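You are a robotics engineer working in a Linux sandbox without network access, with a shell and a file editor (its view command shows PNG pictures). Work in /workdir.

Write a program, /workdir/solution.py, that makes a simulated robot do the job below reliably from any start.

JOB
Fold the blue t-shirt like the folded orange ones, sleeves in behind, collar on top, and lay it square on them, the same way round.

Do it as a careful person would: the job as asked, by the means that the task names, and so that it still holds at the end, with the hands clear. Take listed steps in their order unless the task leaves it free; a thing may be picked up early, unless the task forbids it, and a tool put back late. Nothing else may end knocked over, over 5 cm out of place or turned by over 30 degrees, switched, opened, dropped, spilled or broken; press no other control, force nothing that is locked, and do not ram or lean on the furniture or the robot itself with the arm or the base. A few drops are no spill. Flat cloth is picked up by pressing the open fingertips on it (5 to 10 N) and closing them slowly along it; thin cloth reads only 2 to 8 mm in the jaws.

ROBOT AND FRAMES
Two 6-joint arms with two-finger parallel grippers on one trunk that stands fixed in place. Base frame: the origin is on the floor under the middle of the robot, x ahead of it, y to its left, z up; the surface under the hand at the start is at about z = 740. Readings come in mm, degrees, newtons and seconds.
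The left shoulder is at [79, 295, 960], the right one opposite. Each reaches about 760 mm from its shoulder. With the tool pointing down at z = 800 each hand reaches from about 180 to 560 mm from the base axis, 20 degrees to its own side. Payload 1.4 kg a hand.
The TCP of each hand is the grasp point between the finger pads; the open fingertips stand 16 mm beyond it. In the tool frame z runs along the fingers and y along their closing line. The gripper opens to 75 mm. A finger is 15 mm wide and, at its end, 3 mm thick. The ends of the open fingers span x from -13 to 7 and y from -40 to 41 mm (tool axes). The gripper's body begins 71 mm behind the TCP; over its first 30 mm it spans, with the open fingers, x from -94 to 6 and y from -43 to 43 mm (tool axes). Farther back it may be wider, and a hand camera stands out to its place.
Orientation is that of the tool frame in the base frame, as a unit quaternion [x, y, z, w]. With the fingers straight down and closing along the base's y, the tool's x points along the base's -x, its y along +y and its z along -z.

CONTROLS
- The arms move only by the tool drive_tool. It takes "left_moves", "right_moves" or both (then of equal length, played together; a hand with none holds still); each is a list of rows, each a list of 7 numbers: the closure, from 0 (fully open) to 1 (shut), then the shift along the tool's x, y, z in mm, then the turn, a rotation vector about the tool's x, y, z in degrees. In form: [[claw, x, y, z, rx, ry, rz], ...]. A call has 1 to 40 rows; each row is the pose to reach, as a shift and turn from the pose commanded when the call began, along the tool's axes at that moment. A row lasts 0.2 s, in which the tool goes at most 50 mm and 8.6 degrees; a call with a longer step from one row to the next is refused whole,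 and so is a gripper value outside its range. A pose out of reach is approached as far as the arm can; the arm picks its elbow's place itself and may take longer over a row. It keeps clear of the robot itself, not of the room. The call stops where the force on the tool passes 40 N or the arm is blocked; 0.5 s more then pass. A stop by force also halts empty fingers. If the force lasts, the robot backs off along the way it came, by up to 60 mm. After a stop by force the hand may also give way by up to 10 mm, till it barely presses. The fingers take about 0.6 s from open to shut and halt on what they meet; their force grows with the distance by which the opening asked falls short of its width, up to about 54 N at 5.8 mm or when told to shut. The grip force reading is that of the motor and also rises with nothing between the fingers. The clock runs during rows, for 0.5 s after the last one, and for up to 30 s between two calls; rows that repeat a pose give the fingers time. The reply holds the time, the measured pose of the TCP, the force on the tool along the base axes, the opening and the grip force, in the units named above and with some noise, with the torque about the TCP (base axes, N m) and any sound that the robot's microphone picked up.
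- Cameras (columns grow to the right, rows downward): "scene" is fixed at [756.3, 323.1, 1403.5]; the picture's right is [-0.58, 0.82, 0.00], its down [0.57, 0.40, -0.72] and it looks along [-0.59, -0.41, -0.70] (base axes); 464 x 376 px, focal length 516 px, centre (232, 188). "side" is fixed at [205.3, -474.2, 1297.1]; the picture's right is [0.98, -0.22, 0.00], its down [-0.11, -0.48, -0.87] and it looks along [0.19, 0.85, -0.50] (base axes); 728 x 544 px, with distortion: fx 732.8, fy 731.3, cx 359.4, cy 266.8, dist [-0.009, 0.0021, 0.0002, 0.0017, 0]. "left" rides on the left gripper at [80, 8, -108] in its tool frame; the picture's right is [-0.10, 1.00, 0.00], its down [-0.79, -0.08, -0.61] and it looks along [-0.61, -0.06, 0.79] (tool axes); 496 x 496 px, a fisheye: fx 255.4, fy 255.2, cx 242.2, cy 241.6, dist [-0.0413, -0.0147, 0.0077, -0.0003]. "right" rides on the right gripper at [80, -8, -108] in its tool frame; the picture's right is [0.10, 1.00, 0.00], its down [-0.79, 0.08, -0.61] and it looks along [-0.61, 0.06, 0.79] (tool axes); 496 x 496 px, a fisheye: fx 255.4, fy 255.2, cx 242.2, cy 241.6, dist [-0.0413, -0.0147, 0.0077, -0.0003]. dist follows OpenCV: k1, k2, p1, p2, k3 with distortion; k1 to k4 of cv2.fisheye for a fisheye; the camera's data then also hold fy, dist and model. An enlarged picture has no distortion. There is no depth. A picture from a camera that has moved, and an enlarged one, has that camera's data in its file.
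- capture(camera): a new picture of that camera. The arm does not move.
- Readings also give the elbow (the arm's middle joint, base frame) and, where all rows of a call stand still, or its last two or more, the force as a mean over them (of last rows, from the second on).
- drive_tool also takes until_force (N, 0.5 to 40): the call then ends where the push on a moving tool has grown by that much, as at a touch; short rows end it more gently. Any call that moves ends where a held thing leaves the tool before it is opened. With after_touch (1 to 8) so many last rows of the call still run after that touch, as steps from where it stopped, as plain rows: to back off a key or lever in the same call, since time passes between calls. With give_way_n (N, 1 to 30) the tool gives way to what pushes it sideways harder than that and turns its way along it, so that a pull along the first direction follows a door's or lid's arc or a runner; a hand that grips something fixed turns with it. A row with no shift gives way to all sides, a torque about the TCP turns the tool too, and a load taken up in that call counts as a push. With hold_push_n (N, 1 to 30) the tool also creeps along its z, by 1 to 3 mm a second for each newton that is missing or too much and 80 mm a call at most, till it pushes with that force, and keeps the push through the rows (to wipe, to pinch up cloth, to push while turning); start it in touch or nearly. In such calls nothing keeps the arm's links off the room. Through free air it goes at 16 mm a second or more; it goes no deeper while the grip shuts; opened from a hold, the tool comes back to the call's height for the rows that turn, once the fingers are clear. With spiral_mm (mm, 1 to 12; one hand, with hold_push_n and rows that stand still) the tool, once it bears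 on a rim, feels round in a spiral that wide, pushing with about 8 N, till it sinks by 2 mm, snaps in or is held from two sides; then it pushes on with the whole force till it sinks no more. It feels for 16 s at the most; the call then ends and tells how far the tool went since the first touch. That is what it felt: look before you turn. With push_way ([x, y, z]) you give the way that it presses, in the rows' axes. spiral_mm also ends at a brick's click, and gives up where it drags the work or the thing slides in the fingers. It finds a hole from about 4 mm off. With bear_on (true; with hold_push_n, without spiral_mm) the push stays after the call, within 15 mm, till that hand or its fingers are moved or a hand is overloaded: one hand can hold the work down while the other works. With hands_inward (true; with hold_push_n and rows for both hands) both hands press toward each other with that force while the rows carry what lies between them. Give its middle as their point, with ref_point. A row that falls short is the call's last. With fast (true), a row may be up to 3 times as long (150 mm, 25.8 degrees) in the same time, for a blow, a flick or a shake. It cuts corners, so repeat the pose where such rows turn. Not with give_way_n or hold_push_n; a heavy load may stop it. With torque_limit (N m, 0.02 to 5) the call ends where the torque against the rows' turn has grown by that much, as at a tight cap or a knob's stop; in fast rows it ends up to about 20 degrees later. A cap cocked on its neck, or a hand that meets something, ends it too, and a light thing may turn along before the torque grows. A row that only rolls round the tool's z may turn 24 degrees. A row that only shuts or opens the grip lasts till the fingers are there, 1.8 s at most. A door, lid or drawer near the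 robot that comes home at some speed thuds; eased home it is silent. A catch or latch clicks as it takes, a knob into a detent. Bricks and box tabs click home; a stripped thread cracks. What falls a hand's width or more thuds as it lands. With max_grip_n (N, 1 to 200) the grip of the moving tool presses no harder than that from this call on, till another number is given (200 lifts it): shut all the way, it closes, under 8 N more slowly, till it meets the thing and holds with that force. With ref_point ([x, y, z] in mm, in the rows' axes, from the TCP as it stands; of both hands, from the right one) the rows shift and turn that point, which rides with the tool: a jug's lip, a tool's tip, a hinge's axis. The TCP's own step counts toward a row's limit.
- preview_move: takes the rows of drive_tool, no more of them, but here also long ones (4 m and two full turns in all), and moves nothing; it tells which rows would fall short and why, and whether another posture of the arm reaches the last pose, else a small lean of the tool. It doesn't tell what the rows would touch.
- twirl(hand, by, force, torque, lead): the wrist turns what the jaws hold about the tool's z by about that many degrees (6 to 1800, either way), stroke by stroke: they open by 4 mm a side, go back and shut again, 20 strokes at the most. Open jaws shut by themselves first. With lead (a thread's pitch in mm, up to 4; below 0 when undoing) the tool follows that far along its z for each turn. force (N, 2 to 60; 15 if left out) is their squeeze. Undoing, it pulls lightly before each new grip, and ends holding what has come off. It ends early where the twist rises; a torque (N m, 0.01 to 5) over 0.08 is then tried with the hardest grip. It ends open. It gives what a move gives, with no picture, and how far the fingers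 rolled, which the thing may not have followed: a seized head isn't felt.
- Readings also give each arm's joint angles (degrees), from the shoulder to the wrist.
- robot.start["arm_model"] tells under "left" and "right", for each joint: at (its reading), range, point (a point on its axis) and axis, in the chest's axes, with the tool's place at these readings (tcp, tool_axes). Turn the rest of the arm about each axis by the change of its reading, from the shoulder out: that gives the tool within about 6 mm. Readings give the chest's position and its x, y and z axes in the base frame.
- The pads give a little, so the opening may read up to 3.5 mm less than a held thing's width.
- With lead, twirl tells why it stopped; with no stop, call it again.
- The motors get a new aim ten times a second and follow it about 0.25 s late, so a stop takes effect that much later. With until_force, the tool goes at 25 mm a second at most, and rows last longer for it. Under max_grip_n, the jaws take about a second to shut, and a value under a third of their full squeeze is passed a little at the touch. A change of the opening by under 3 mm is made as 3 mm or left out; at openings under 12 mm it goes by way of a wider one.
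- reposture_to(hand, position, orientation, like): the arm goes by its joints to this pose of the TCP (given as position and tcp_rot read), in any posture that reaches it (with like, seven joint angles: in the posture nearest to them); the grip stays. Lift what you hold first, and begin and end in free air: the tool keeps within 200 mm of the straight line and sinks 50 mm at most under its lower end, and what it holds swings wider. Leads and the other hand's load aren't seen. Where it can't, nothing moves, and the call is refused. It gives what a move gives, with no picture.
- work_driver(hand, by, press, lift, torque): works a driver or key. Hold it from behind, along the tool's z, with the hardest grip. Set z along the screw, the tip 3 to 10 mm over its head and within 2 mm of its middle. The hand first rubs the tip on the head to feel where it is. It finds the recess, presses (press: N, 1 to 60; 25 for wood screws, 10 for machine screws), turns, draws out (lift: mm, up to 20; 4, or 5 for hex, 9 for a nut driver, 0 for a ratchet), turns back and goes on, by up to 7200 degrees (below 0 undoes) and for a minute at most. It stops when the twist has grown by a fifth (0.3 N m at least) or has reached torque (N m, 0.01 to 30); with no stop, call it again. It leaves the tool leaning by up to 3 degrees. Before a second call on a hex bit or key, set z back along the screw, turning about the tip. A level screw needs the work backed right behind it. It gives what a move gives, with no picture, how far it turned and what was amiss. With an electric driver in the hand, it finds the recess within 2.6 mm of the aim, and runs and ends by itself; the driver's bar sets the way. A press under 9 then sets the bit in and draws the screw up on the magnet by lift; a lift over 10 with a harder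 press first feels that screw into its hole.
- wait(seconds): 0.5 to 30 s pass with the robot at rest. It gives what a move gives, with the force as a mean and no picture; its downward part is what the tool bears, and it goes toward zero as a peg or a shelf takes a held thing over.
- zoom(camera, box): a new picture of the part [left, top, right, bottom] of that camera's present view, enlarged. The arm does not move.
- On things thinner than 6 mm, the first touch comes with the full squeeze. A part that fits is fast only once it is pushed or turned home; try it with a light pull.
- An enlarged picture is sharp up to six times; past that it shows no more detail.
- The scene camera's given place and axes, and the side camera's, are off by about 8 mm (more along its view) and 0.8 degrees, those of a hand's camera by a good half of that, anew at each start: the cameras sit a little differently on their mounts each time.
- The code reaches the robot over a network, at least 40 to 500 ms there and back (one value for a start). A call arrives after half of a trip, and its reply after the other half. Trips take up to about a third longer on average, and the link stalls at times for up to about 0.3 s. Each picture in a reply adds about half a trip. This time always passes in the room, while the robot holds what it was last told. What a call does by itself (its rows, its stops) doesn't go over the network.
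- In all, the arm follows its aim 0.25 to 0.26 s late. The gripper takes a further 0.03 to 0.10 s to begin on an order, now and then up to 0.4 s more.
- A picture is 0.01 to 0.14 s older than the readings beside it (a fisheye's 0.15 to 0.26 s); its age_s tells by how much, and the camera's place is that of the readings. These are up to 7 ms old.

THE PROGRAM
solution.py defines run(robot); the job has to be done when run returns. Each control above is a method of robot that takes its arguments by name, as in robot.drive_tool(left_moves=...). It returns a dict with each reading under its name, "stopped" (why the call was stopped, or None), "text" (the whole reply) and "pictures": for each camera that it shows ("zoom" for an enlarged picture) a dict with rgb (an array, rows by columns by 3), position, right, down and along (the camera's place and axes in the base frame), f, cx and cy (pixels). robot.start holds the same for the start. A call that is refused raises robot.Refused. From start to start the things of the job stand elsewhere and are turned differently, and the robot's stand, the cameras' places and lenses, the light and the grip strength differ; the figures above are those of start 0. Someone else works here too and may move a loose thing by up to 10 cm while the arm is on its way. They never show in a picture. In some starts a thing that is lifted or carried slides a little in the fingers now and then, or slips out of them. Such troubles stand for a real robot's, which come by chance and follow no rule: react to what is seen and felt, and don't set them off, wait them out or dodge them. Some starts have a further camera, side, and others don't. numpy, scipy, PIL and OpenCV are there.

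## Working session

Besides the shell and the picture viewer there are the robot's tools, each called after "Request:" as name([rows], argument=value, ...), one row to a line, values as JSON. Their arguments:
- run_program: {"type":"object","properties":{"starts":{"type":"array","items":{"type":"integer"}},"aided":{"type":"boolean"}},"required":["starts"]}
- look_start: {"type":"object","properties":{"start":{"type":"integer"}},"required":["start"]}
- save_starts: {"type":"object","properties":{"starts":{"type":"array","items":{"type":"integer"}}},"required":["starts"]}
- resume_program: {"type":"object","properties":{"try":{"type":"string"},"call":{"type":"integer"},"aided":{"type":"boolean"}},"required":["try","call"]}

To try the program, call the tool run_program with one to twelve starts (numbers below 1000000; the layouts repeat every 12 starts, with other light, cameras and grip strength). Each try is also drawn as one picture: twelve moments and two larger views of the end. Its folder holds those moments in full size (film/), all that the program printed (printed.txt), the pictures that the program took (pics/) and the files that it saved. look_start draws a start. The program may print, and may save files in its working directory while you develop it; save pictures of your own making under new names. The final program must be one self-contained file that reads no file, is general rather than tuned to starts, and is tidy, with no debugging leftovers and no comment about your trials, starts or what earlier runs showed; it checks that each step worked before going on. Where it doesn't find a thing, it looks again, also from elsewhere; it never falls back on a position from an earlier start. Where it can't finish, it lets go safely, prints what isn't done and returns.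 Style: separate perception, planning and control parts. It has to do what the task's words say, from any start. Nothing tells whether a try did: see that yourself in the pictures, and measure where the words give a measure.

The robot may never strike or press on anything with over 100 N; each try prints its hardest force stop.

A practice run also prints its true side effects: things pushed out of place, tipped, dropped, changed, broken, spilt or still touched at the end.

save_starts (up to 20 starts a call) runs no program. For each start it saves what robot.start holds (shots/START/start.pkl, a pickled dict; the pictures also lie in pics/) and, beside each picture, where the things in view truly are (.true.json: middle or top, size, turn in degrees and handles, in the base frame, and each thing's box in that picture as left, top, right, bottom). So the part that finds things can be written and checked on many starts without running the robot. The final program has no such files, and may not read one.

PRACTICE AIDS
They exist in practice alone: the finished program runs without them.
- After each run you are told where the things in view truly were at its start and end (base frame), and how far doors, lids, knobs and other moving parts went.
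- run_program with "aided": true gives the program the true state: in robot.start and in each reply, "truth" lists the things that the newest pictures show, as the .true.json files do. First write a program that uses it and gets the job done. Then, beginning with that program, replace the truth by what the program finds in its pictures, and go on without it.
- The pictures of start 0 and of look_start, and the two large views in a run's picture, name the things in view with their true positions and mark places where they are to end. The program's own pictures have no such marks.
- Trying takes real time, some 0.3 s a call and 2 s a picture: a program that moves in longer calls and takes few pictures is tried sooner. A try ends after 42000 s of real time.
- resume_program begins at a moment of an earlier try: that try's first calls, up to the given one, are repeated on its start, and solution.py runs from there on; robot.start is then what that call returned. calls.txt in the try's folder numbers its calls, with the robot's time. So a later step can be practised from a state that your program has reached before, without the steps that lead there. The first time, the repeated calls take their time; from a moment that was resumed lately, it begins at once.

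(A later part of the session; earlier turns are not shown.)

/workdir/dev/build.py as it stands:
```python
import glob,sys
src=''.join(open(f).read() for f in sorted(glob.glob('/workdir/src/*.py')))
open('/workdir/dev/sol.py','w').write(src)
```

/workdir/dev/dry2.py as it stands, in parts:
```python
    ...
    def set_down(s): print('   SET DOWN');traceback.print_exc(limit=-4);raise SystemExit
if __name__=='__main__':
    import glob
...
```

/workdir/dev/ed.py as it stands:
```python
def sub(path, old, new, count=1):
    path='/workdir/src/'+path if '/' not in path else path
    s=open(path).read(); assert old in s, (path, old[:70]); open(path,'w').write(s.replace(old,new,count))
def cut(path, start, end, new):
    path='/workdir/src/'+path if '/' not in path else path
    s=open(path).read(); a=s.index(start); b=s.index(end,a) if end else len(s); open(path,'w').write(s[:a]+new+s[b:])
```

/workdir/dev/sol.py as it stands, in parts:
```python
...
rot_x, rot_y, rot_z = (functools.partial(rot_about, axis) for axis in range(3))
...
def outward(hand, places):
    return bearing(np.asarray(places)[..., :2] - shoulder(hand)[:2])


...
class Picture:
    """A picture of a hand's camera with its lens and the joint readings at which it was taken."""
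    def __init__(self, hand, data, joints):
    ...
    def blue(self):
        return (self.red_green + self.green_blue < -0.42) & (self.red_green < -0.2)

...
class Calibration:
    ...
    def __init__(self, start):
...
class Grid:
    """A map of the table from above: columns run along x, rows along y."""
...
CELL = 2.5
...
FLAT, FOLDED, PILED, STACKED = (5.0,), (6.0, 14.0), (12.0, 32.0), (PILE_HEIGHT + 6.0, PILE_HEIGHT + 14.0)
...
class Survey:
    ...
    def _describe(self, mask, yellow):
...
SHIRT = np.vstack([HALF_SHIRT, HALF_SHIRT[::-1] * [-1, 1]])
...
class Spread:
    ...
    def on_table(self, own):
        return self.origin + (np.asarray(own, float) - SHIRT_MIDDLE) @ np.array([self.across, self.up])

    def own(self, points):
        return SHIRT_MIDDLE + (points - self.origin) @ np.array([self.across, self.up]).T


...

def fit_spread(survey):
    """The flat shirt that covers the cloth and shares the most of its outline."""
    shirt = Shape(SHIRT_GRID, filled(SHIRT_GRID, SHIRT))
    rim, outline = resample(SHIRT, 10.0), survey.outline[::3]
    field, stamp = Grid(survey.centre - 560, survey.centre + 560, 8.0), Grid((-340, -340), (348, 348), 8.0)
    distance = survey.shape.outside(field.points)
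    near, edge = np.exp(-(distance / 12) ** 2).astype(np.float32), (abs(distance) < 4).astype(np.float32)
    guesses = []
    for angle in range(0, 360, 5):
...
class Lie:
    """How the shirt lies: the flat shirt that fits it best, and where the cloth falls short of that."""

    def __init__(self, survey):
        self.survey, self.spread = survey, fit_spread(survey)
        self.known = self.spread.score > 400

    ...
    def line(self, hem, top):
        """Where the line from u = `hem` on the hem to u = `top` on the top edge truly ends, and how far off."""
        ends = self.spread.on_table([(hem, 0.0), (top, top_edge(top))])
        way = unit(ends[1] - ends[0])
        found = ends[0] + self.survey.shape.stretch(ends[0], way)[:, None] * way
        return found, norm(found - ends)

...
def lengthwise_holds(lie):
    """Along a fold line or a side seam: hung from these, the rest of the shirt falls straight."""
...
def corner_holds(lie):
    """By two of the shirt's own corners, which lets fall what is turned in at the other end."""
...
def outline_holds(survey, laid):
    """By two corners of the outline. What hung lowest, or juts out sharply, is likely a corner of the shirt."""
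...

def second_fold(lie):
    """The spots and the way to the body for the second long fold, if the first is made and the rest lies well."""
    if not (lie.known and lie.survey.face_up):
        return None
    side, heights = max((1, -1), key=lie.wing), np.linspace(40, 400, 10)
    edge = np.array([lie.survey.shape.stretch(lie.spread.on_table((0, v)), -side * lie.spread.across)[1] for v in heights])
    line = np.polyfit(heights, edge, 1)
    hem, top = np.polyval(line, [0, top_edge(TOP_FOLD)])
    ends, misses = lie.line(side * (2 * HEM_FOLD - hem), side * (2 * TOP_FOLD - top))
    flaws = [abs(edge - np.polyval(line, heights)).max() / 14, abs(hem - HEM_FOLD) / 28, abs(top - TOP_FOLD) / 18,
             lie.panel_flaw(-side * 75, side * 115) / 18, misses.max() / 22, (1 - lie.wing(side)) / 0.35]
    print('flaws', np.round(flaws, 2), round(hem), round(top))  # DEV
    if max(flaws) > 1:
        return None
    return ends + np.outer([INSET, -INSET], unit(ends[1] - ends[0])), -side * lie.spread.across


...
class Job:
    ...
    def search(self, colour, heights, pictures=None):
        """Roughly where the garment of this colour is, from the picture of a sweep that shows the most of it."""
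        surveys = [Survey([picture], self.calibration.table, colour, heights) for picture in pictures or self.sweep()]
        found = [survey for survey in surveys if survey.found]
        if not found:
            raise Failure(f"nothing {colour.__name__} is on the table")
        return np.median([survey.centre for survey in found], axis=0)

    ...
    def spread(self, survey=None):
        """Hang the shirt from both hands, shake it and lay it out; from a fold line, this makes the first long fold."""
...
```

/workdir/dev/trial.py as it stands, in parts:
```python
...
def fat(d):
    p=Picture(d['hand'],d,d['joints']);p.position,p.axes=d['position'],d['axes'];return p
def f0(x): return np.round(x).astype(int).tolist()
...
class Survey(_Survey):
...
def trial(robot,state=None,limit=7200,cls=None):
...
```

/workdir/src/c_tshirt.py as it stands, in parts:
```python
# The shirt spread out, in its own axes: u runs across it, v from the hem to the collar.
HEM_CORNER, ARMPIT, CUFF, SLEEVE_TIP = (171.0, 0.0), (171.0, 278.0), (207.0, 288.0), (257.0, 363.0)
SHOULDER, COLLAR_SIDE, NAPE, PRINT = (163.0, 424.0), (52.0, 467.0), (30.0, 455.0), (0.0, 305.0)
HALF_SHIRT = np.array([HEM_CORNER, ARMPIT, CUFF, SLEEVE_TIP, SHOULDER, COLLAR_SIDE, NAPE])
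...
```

View /tmp/m.png

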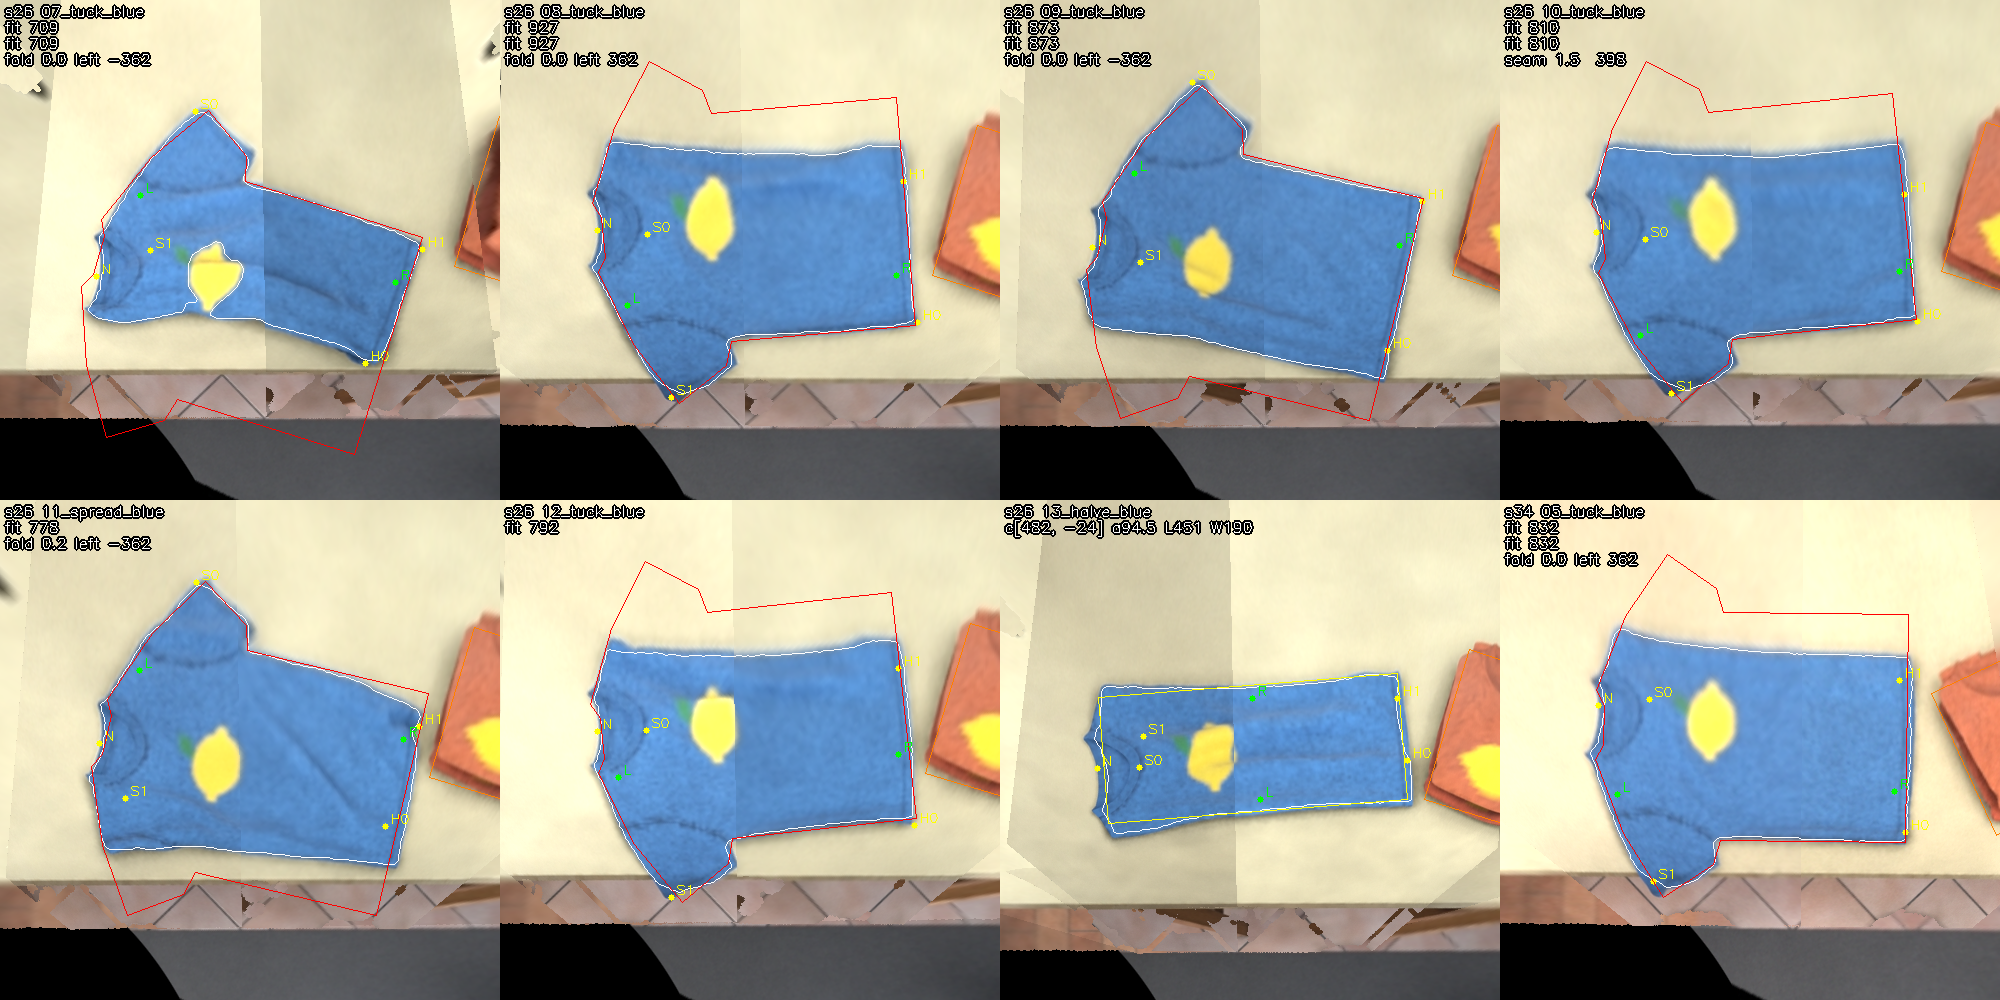

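```bash
cd /workdir
cat > dev/looks.py <<'E'
"saved looks as surveys"
import glob,pickle,os,numpy as np
from trial import *
def load(f):
    d=pickle.load(open(f,'rb'));P=[fat(p) for p in d['pictures']];Z=[p for p in P if p.fisheye is None] or P
    S=Survey(Z,d['table'],Picture.blue,d['heights']);b=blue(d['truth'])
    T=None if not b or 'own_corners' not in b else (rot_z(d['yaw'])@np.array(b['own_corners']+[b['neck']],float).T).T[:,:2]
    return S,T,d
def find(run,k): return glob.glob(f'/workdir/runs/{run}/look_{k:02d}_*blue.pkl')[0]
E
python3 dev/build.py; cd dev; cat > /tmp/t1.py <<'E'
import sys;sys.path.insert(0,'/workdir/dev')
from looks import *
im=np.full((1100,1300,3),255,np.uint8);Q=lambda P:np.round(np.c_[650+2*P[:,0],1020-2*P[:,1]]).astype(np.int32)
for s,k in [(25,7),(25,8),(25,10),(25,11),(26,8),(26,9),(26,10),(26,12),(31,13),(34,5),(34,6),(35,9)]:
    S,T,d=load(find(f'018_start{s}',k));L=sol.Lie.__new__(sol.Lie);L.survey=S;L.spread=fit_spread(S);L.known=True
    side=max((1,-1),key=L.wing);O=L.spread.own(S.outline)*[side,1]
    cv2.polylines(im,[Q(O)],True,(200,100,0),1);t=L.spread.own(T)*[side,1]
    print(s,k,round(L.spread.score),'print',f0(L.spread.own(S.print_centre)*[side,1]),int(S.print_area),f0(t),end=' ');second_fold(L)
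cv2.polylines(im,[Q(SHIRT)],True,(0,0,255),2);cv2.imwrite('/tmp/m.png',cv2.resize(im,None,fx=.8,fy=.8,interpolation=cv2.INTER_AREA))
E
cd /tmp; python3 t1.py
```

```text
25 7 736 print [7, 298] 5525 [[-37, -12], [147, -7], [204, 361], [-18, 357], [-6, 457]] flaws [0.3 0.3 1.3 0.8 0.1 0.1] 94 129
25 8 809 print [-16, 301] 6818 [[155, -2], [-65, -1], [-5, 391], [235, 369], [-28, 465]] flaws [0.5 0.2 1.4 0.8 0.3 0. ] 95 132
25 10 714 print [-16, 300] 7412 [[157, -5], [-48, 8], [4, 390], [220, 363], [-30, 463]] flaws [0.5 0.2 1.4 0.6 0.3 0. ] 96 130
25 11 767 print [6, 297] 6050 [[-36, -9], [162, -14], [252, 337], [-6, 380], [9, 455]] flaws [0.4 0.2 0.4 0.7 0.3 0.1] 97 114
26 8 909 print [-18, 301] 7100 [[168, -2], [-44, -1], [0, 388], [247, 376], [-13, 463]] flaws [0.8 0.5 1.7 0.5 0.2 0. ] 89 136
26 9 849 print [-3, 301] 6356 [[-64, -2], [166, 0], [257, 379], [-23, 390], [-19, 464]] flaws [0.4 0.1 1.2 0.5 0.1 0. ] 105 128
26 10 800 print [-8, 293] 5943 [[175, 0], [-17, -1], [9, 392], [242, 379], [-11, 464]] flaws [0.7 0.5 1.2 0.5 0.2 0. ] 88 127
26 12 783 print [-7, 300] 7293 [[181, 5], [-56, 2], [-6, 388], [247, 380], [-12, 461]] flaws [0.8 0.4 1.  0.5 0.2 0. ] 92 124
31 13 985 print [-11, 306] 6606 [[169, -12], [-52, -9], [-3, 386], [253, 369], [-12, 460]] flaws [0.4 0.3 1.1 0.4 0.1 0. ] 112 126
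34 5 823 print [-12, 303] 6750 [[156, 0], [-73, 12], [-40, 386], [233, 377], [-30, 463]] flaws [0.4 0.1 1.5 0.6 0.2 0. ] 104 133
34 6 677 print [-2, 298] 6150 [[-22, -8], [188, 3], [219, 369], [30, 389], [-6, 460]] flaws [0.4 0.4 1.  1.  0.1 0.1] 91 125
35 9 932 print [-11, 313] 7406 [[170, -4], [-46, -4], [22, 366], [256, 351], [2, 465]] flaws [0.1 0.5 0.6 0.7 0.2 0. ] 116 118
```

View /tmp/m.png

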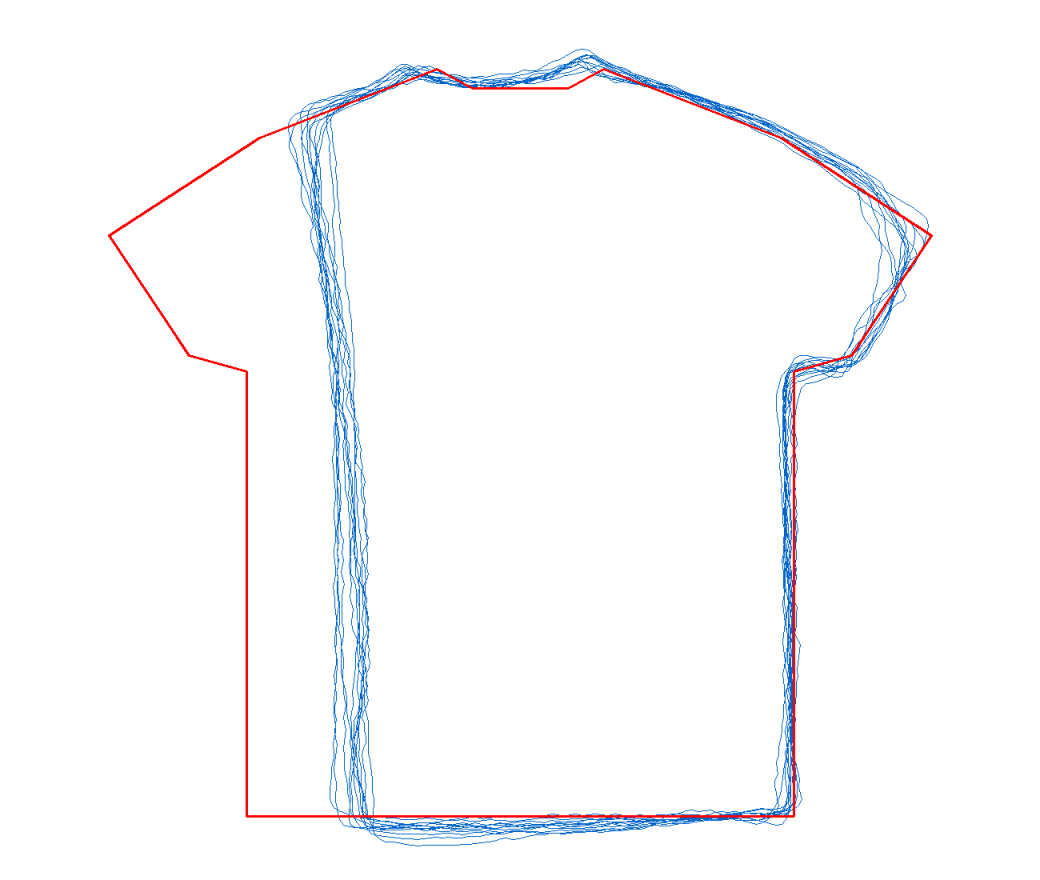

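```bash
cd /workdir/dev; python3 - <<'E'
from ed import *
sub('c_tshirt.py','''HEM_CORNER, ARMPIT, CUFF, SLEEVE_TIP = (171.0, 0.0), (171.0, 278.0), (207.0, 288.0), (257.0, 363.0)
SHOULDER, COLLAR_SIDE, NAPE, PRINT = (163.0, 424.0), (52.0, 467.0), (30.0, 455.0), (0.0, 305.0)''','''HEM_CORNER, ARMPIT, CUFF, SLEEVE_TIP = (168.0, 0.0), (176.0, 276.0), (216.0, 284.0), (260.0, 366.0)
SHOULDER, COLLAR_SIDE, NAPE, PRINT = (183.0, 424.0), (55.0, 474.0), (22.0, 462.0), (0.0, 305.0)''')
E
python3 build.py; cd /tmp; python3 t1.py
```

```text
25 7 869 print [15, 305] 5525 [[-42, -3], [142, -6], [215, 359], [-7, 364], [9, 464]] flaws [0.3 0.1 0.4 0.3 0.2 0. ] 98 113
25 8 968 print [-10, 306] 6818 [[153, -3], [-68, 5], [4, 395], [243, 366], [-17, 470]] flaws [0.5 0.1 0.8 0.5 0.1 0. ] 99 120
25 10 913 print [-9, 306] 7412 [[155, -4], [-49, 15], [13, 395], [229, 361], [-18, 470]] flaws [0.4 0.2 0.8 0.3 0.2 0. ] 97 120
25 11 888 print [11, 302] 6050 [[-37, -3], [161, -11], [258, 338], [1, 386], [17, 461]] flaws [0.4 0.1 0.1 0.3 0.2 0.1] 98 105
26 8 1028 print [-12, 305] 7100 [[166, -2], [-46, 4], [8, 392], [254, 374], [-3, 468]] flaws [0.8 0.5 1.2 0.2 0.1 0. ] 89 128
26 9 998 print [2, 305] 6356 [[-66, 3], [164, 0], [264, 377], [-17, 394], [-11, 468]] flaws [0.3 0.2 0.7 0.3 0.1 0. ] 108 119
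26 10 978 print [-3, 298] 5943 [[173, 0], [-19, 3], [17, 396], [249, 377], [-1, 468]] flaws [0.7 0.5 0.8 0.2 0.1 0. ] 88 120
26 12 926 print [-2, 304] 7293 [[180, 5], [-57, 8], [1, 392], [254, 378], [-3, 465]] flaws [0.8 0.3 0.3 0.2 0.1 0. ] 94 112
31 13 1045 print [-5, 311] 6606 [[168, -11], [-53, -3], [4, 391], [260, 368], [-3, 465]] flaws [0.3 0.4 0.6 0.2 0.1 0. ] 113 116
34 5 1001 print [-6, 308] 6750 [[155, 0], [-74, 18], [-32, 391], [241, 375], [-20, 468]] flaws [0.5 0.1 0.9 0.3 0.1 0. ] 106 123
34 6 842 print [5, 306] 6150 [[-27, 1], [183, 4], [229, 368], [41, 396], [8, 467]] flaws [0.3 0.2 0.3 0.5 0.2 0. ] 95 111
35 9 932 print [-5, 317] 7406 [[168, -5], [-48, 1], [29, 369], [262, 349], [12, 469]] flaws [0.1 0.6 0.1 0.3 0.1 0. ] 119 107
```

View /tmp/m.png

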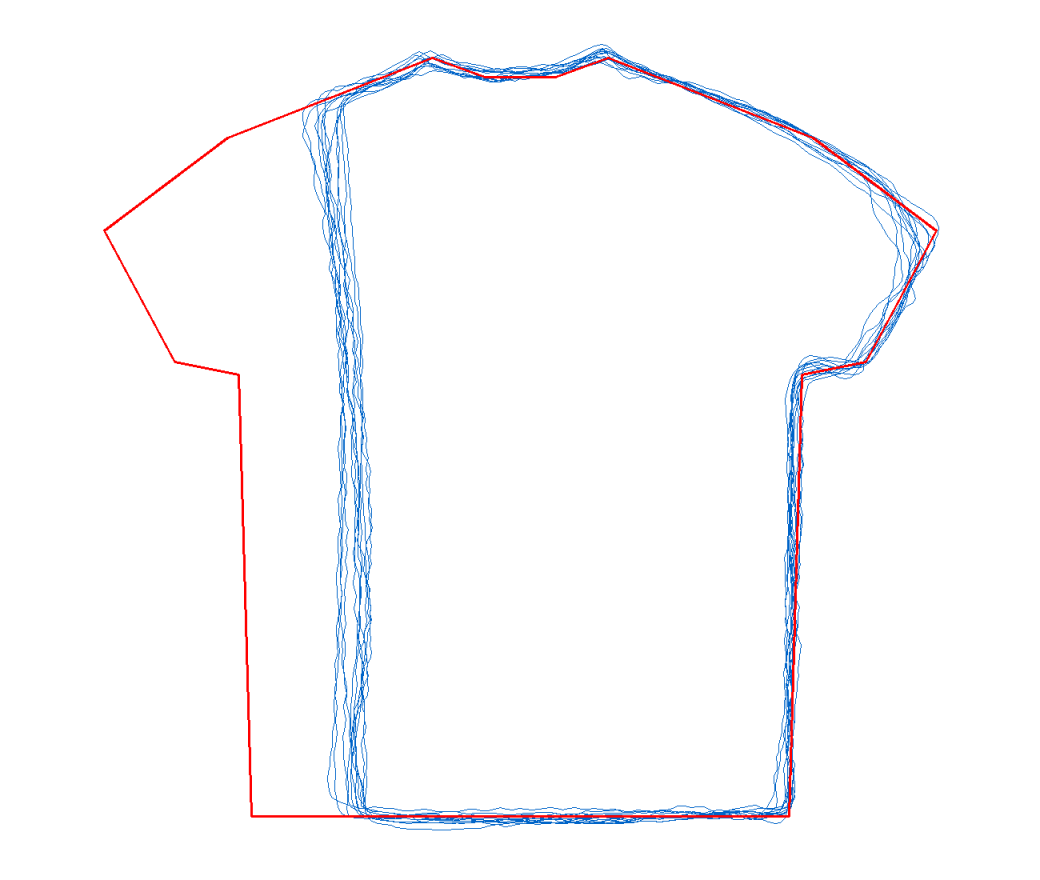

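```bash
cd /workdir/dev; python3 - <<'E'
from ed import *
sub('c_tshirt.py','''(168.0, 0.0), (176.0, 276.0), (216.0, 284.0), (260.0, 366.0)''','''(170.0, 0.0), (177.0, 278.0), (219.0, 286.0), (262.0, 368.0)''')
sub('c_tshirt.py','''(183.0, 424.0), (55.0, 474.0), (22.0, 462.0), (0.0, 305.0)''','''(186.0, 427.0), (55.0, 478.0), (18.0, 464.0), (0.0, 307.0)''')
E
python3 build.py; cat > /tmp/t2.py <<'E'
import sys;sys.path.insert(0,'/workdir/dev')
from looks import *
from multiprocessing import Pool
def one(f):
    try: S,T,d=load(f)
    except Exception as e: return None
    if not S.found or T is None or d['heights']!=FLAT: return None
    del S.pictures;S.__class__=trial._Survey
    return dict(f=f,S=S.__dict__,T=T,laid=d['laid'],table=d['table'],pile=d['pile'])
import trial
fs=sorted(glob.glob('/workdir/runs/01[78]_*/look_*blue.pkl'))
with Pool(2) as p: R=[r for r in p.map(one,fs) if r]
for r in R:
    s=r['S'];g=s['grid'];r['S']=dict(mask=np.packbits(s['mask']),shape=s['mask'].shape,low=g.points[0,0],high=g.points[-1,-1],pa=s['print_area'],pc=s['print_centre'])
pickle.dump(R,open('/workdir/dev/masks.pkl','wb'));print(len(fs),len(R))
E
cd /tmp; time python3 t2.py; grep -n "class Grid" -A32 /workdir/src/b_vision.py; grep -n "class Rectangle" -A62 /workdir/src/b_vision.py
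```

```text
166 155
278:class Grid:
279-    """A map of the table from above: columns run along x, rows along y."""
280-
281-    def __init__(self, low, high, cell):
282-        self.low, self.cell = np.array(low, float), cell
283-        columns, rows = np.ceil((np.array(high) - self.low) / cell).astype(int)
284-        self.shape = (rows, columns)
285-        self.points = self.to_world(np.stack(np.meshgrid(np.arange(columns), np.arange(rows)), -1))
286-
287-    def to_world(self, cells):
288-        return self.low + self.cell * np.asarray(cells, float)
289-
290-    def to_cells(self, points):
291-        return (np.asarray(points, float) - self.low) / self.cell
292-
293-    def pixels(self, picture, z):
294-        return picture.project(np.dstack([self.points, np.full(self.shape, z)]))
295-
296-    def warp(self, picture, image, z):
297-        return sample(image, self.pixels(picture, z))
163:class Rectangle:
164-    """A level rectangle, or many of one size: `length` runs along `angle`, `width` across it."""
165-    centre: np.ndarray
166-    angle: float
167-    length: float
168-    width: float
169-
170-    @property
171-    def along(self):
172-        return heading(self.angle)
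173-
174-    def point(self, along, across):
175-        return self.centre + along * self.along + across * left_of(self.along)
176-
177-    def local(self, points):
178-        offsets = np.asarray(points)[..., :2] - self.centre
179-        return np.stack([(offsets * axis).sum(-1) for axis in (self.along, left_of(self.along))], -1)
180-
181-    def corners(self):
182-        return np.array([self.point(i * self.length / 2, j * self.width / 2)
183-                         for i, j in ((-1, -1), (1, -1), (1, 1), (-1, 1))])
184-
185-    def outside(self, points):
186-        """How far points lie outside the rectangle; negative inside."""
187-        over = abs(self.local(points)) - [self.length / 2, self.width / 2]
188-        return norm(np.maximum(over, 0)) + np.minimum(over.max(-1), 0)
189-
190-    def pick(self, index):
191-        return replace(self, centre=self.centre[index], angle=self.angle[index])
192-
193-    def carried(self, old, new):
194-        """This rectangle after the move that took another from `old` to `new`."""
195-        return replace(self, centre=new.point(*old.local(self.centre)), angle=self.angle + wrap(new.angle - old.angle))
196-
197-    def facing(self, way):
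198-        """The same rectangle, with its length along the side that points most nearly this way."""
199-        quarters = int(round(wrap(bearing(way) - self.angle) / 90))
200-        sides = (self.width, self.length) if quarters % 2 else (self.length, self.width)
201-        return Rectangle(self.centre, wrap(self.angle + 90 * quarters), *sides)
202-
203-    @classmethod
204-    def around(cls, points):
205-        centre, (length, width), angle = cv2.minAreaRect(np.asarray(points, np.float32))
206-        return cls(np.array(centre, float), angle, length, width)
207-
208-
209-class Calibration:
210-    """Each arm's joint offsets and camera seat, fitted so that all pictures agree on the table."""
211-
212-    SPREAD = np.array([1.0, 0.5, 0.5, 2.5, 2.5, 2.5, 2.5, 2.5, 2.5, 0.35, 0.35, 0.35])
213-
214-    def __init__(self, start):
215-        self.errors = {hand: np.zeros(12) for hand in HANDS}
216-        self.table = None
217-        self.sightings = []
218-        self.mounts = {}
219-        for hand in HANDS:
220-            data = start["pictures"][hand]
221-            axes = Rotation.from_quat(start[hand + "_tcp_rot"]).as_matrix()
222-            lens = Rotation.from_matrix(np.stack([data["right"], data["down"], data["along"]], 1))
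223-            seat = axes.T @ (data["position"] - np.array(start[hand + "_position"])) - [0, 0, FINGERTIP]
224-            self.mounts[hand] = seat, axes.T @ lens.as_matrix()
225-
real	0m22.325s
user	0m37.771s
sys	0m4.645s
```

```bash
cd /workdir/dev; cat > gal.py <<'E'
"gallery of saved masks with fit and chosen holds: gal.py size cols pattern..."
import sys,re;sys.path.insert(0,'/workdir/dev')
import pickle,numpy as np,cv2,sol
from sol import *
from multiprocessing import Pool
def surv(r):
    s=r['S'];S=Survey.__new__(Survey);S.grid=Grid(s['low'],s['high']+CELL/2,CELL);m=np.unpackbits(s['mask'])[:np.prod(s['shape'])].reshape(s['shape'])>0
    S._describe(m,m&False);S.print_area,S.print_centre=s['pa'],s['pc'];return S
def draw(r):
    S=surv(r);L=Lie(S,r['laid']);k=size/760;im=np.full((size,size,3),255,np.uint8)
    Q=lambda P:np.round(size/2-k*(np.asarray(P)-S.centre)[...,::-1]).astype(np.int32)
    cv2.fillPoly(im,[Q(S.outline)],(240,200,160));cv2.polylines(im,[Q(L.spread.on_table(SHIRT))],True,(0,0,255) if L.known else (190,190,190),1)
    if S.print_centre is not None: cv2.circle(im,tuple(Q(S.print_centre).tolist()),int(k*np.sqrt(S.print_area/3.14))+1,(0,220,255),-1)
    for p,n in zip(r['T'],'HhsSN'): cv2.putText(im,n,tuple((Q(p)+[-4,4]).tolist()),0,.4,(0,0,0),1)
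    H=sorted(possible_holds(L,r['laid']),key=lambda h:h.cost)
    if H: cv2.line(im,*map(tuple,Q(H[0].spots).tolist()),(0,150,0),2)
    t=re.search(r'(\d+)_start(\d+)/look_(\d+)',r['f']).groups()
    cv2.putText(im,f'{t[0][2]}.{t[1]}.{t[2]} {L.spread.score:.0f} '+(f'{H[0].kind} {H[0].cost:.1f}' if H else ''),(2,12),0,.42,(0,0,0),1);im[-1]=0;im[:,-1]=0;return im
if __name__=='__main__':
    size,cols=map(int,sys.argv[1:3]);R=[r for r in pickle.load(open('/workdir/dev/masks.pkl','rb')) if any(re.search(p,r['f']) for p in sys.argv[3:])]
    with Pool(2) as p: I=p.map(draw,R)
    while len(I)%cols: I.append(0*I[0])
    cv2.imwrite('/tmp/m.png',np.vstack([np.hstack(I[i:i+cols]) for i in range(0,len(I),cols)]));print(len(R))
E
python3 - <<'E'
from ed import *
sub('c_tshirt.py','''    def __init__(self, survey):
        self.survey, self.spread = survey, fit_spread(survey)''','''    def __init__(self, survey, laid):
        self.survey, self.spread = survey, fit_spread(survey, laid)''')
sub('c_tshirt.py','def fit_spread(survey):','def fit_spread(survey, laid):')
sub('f_steps.py','def second_fold(lie):','''def possible_holds(lie, laid):
    yield from outline_holds(lie.survey, laid)
    if lie.known:
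        yield from lengthwise_holds(lie)
        yield from corner_holds(lie)


def second_fold(lie):''')
E
python3 build.py; time python3 gal.py 180 11 '018_.*look_(0[3-9]|1)'
```

```text
135
real	0m25.222s
user	0m47.261s
sys	0m0.887s
```

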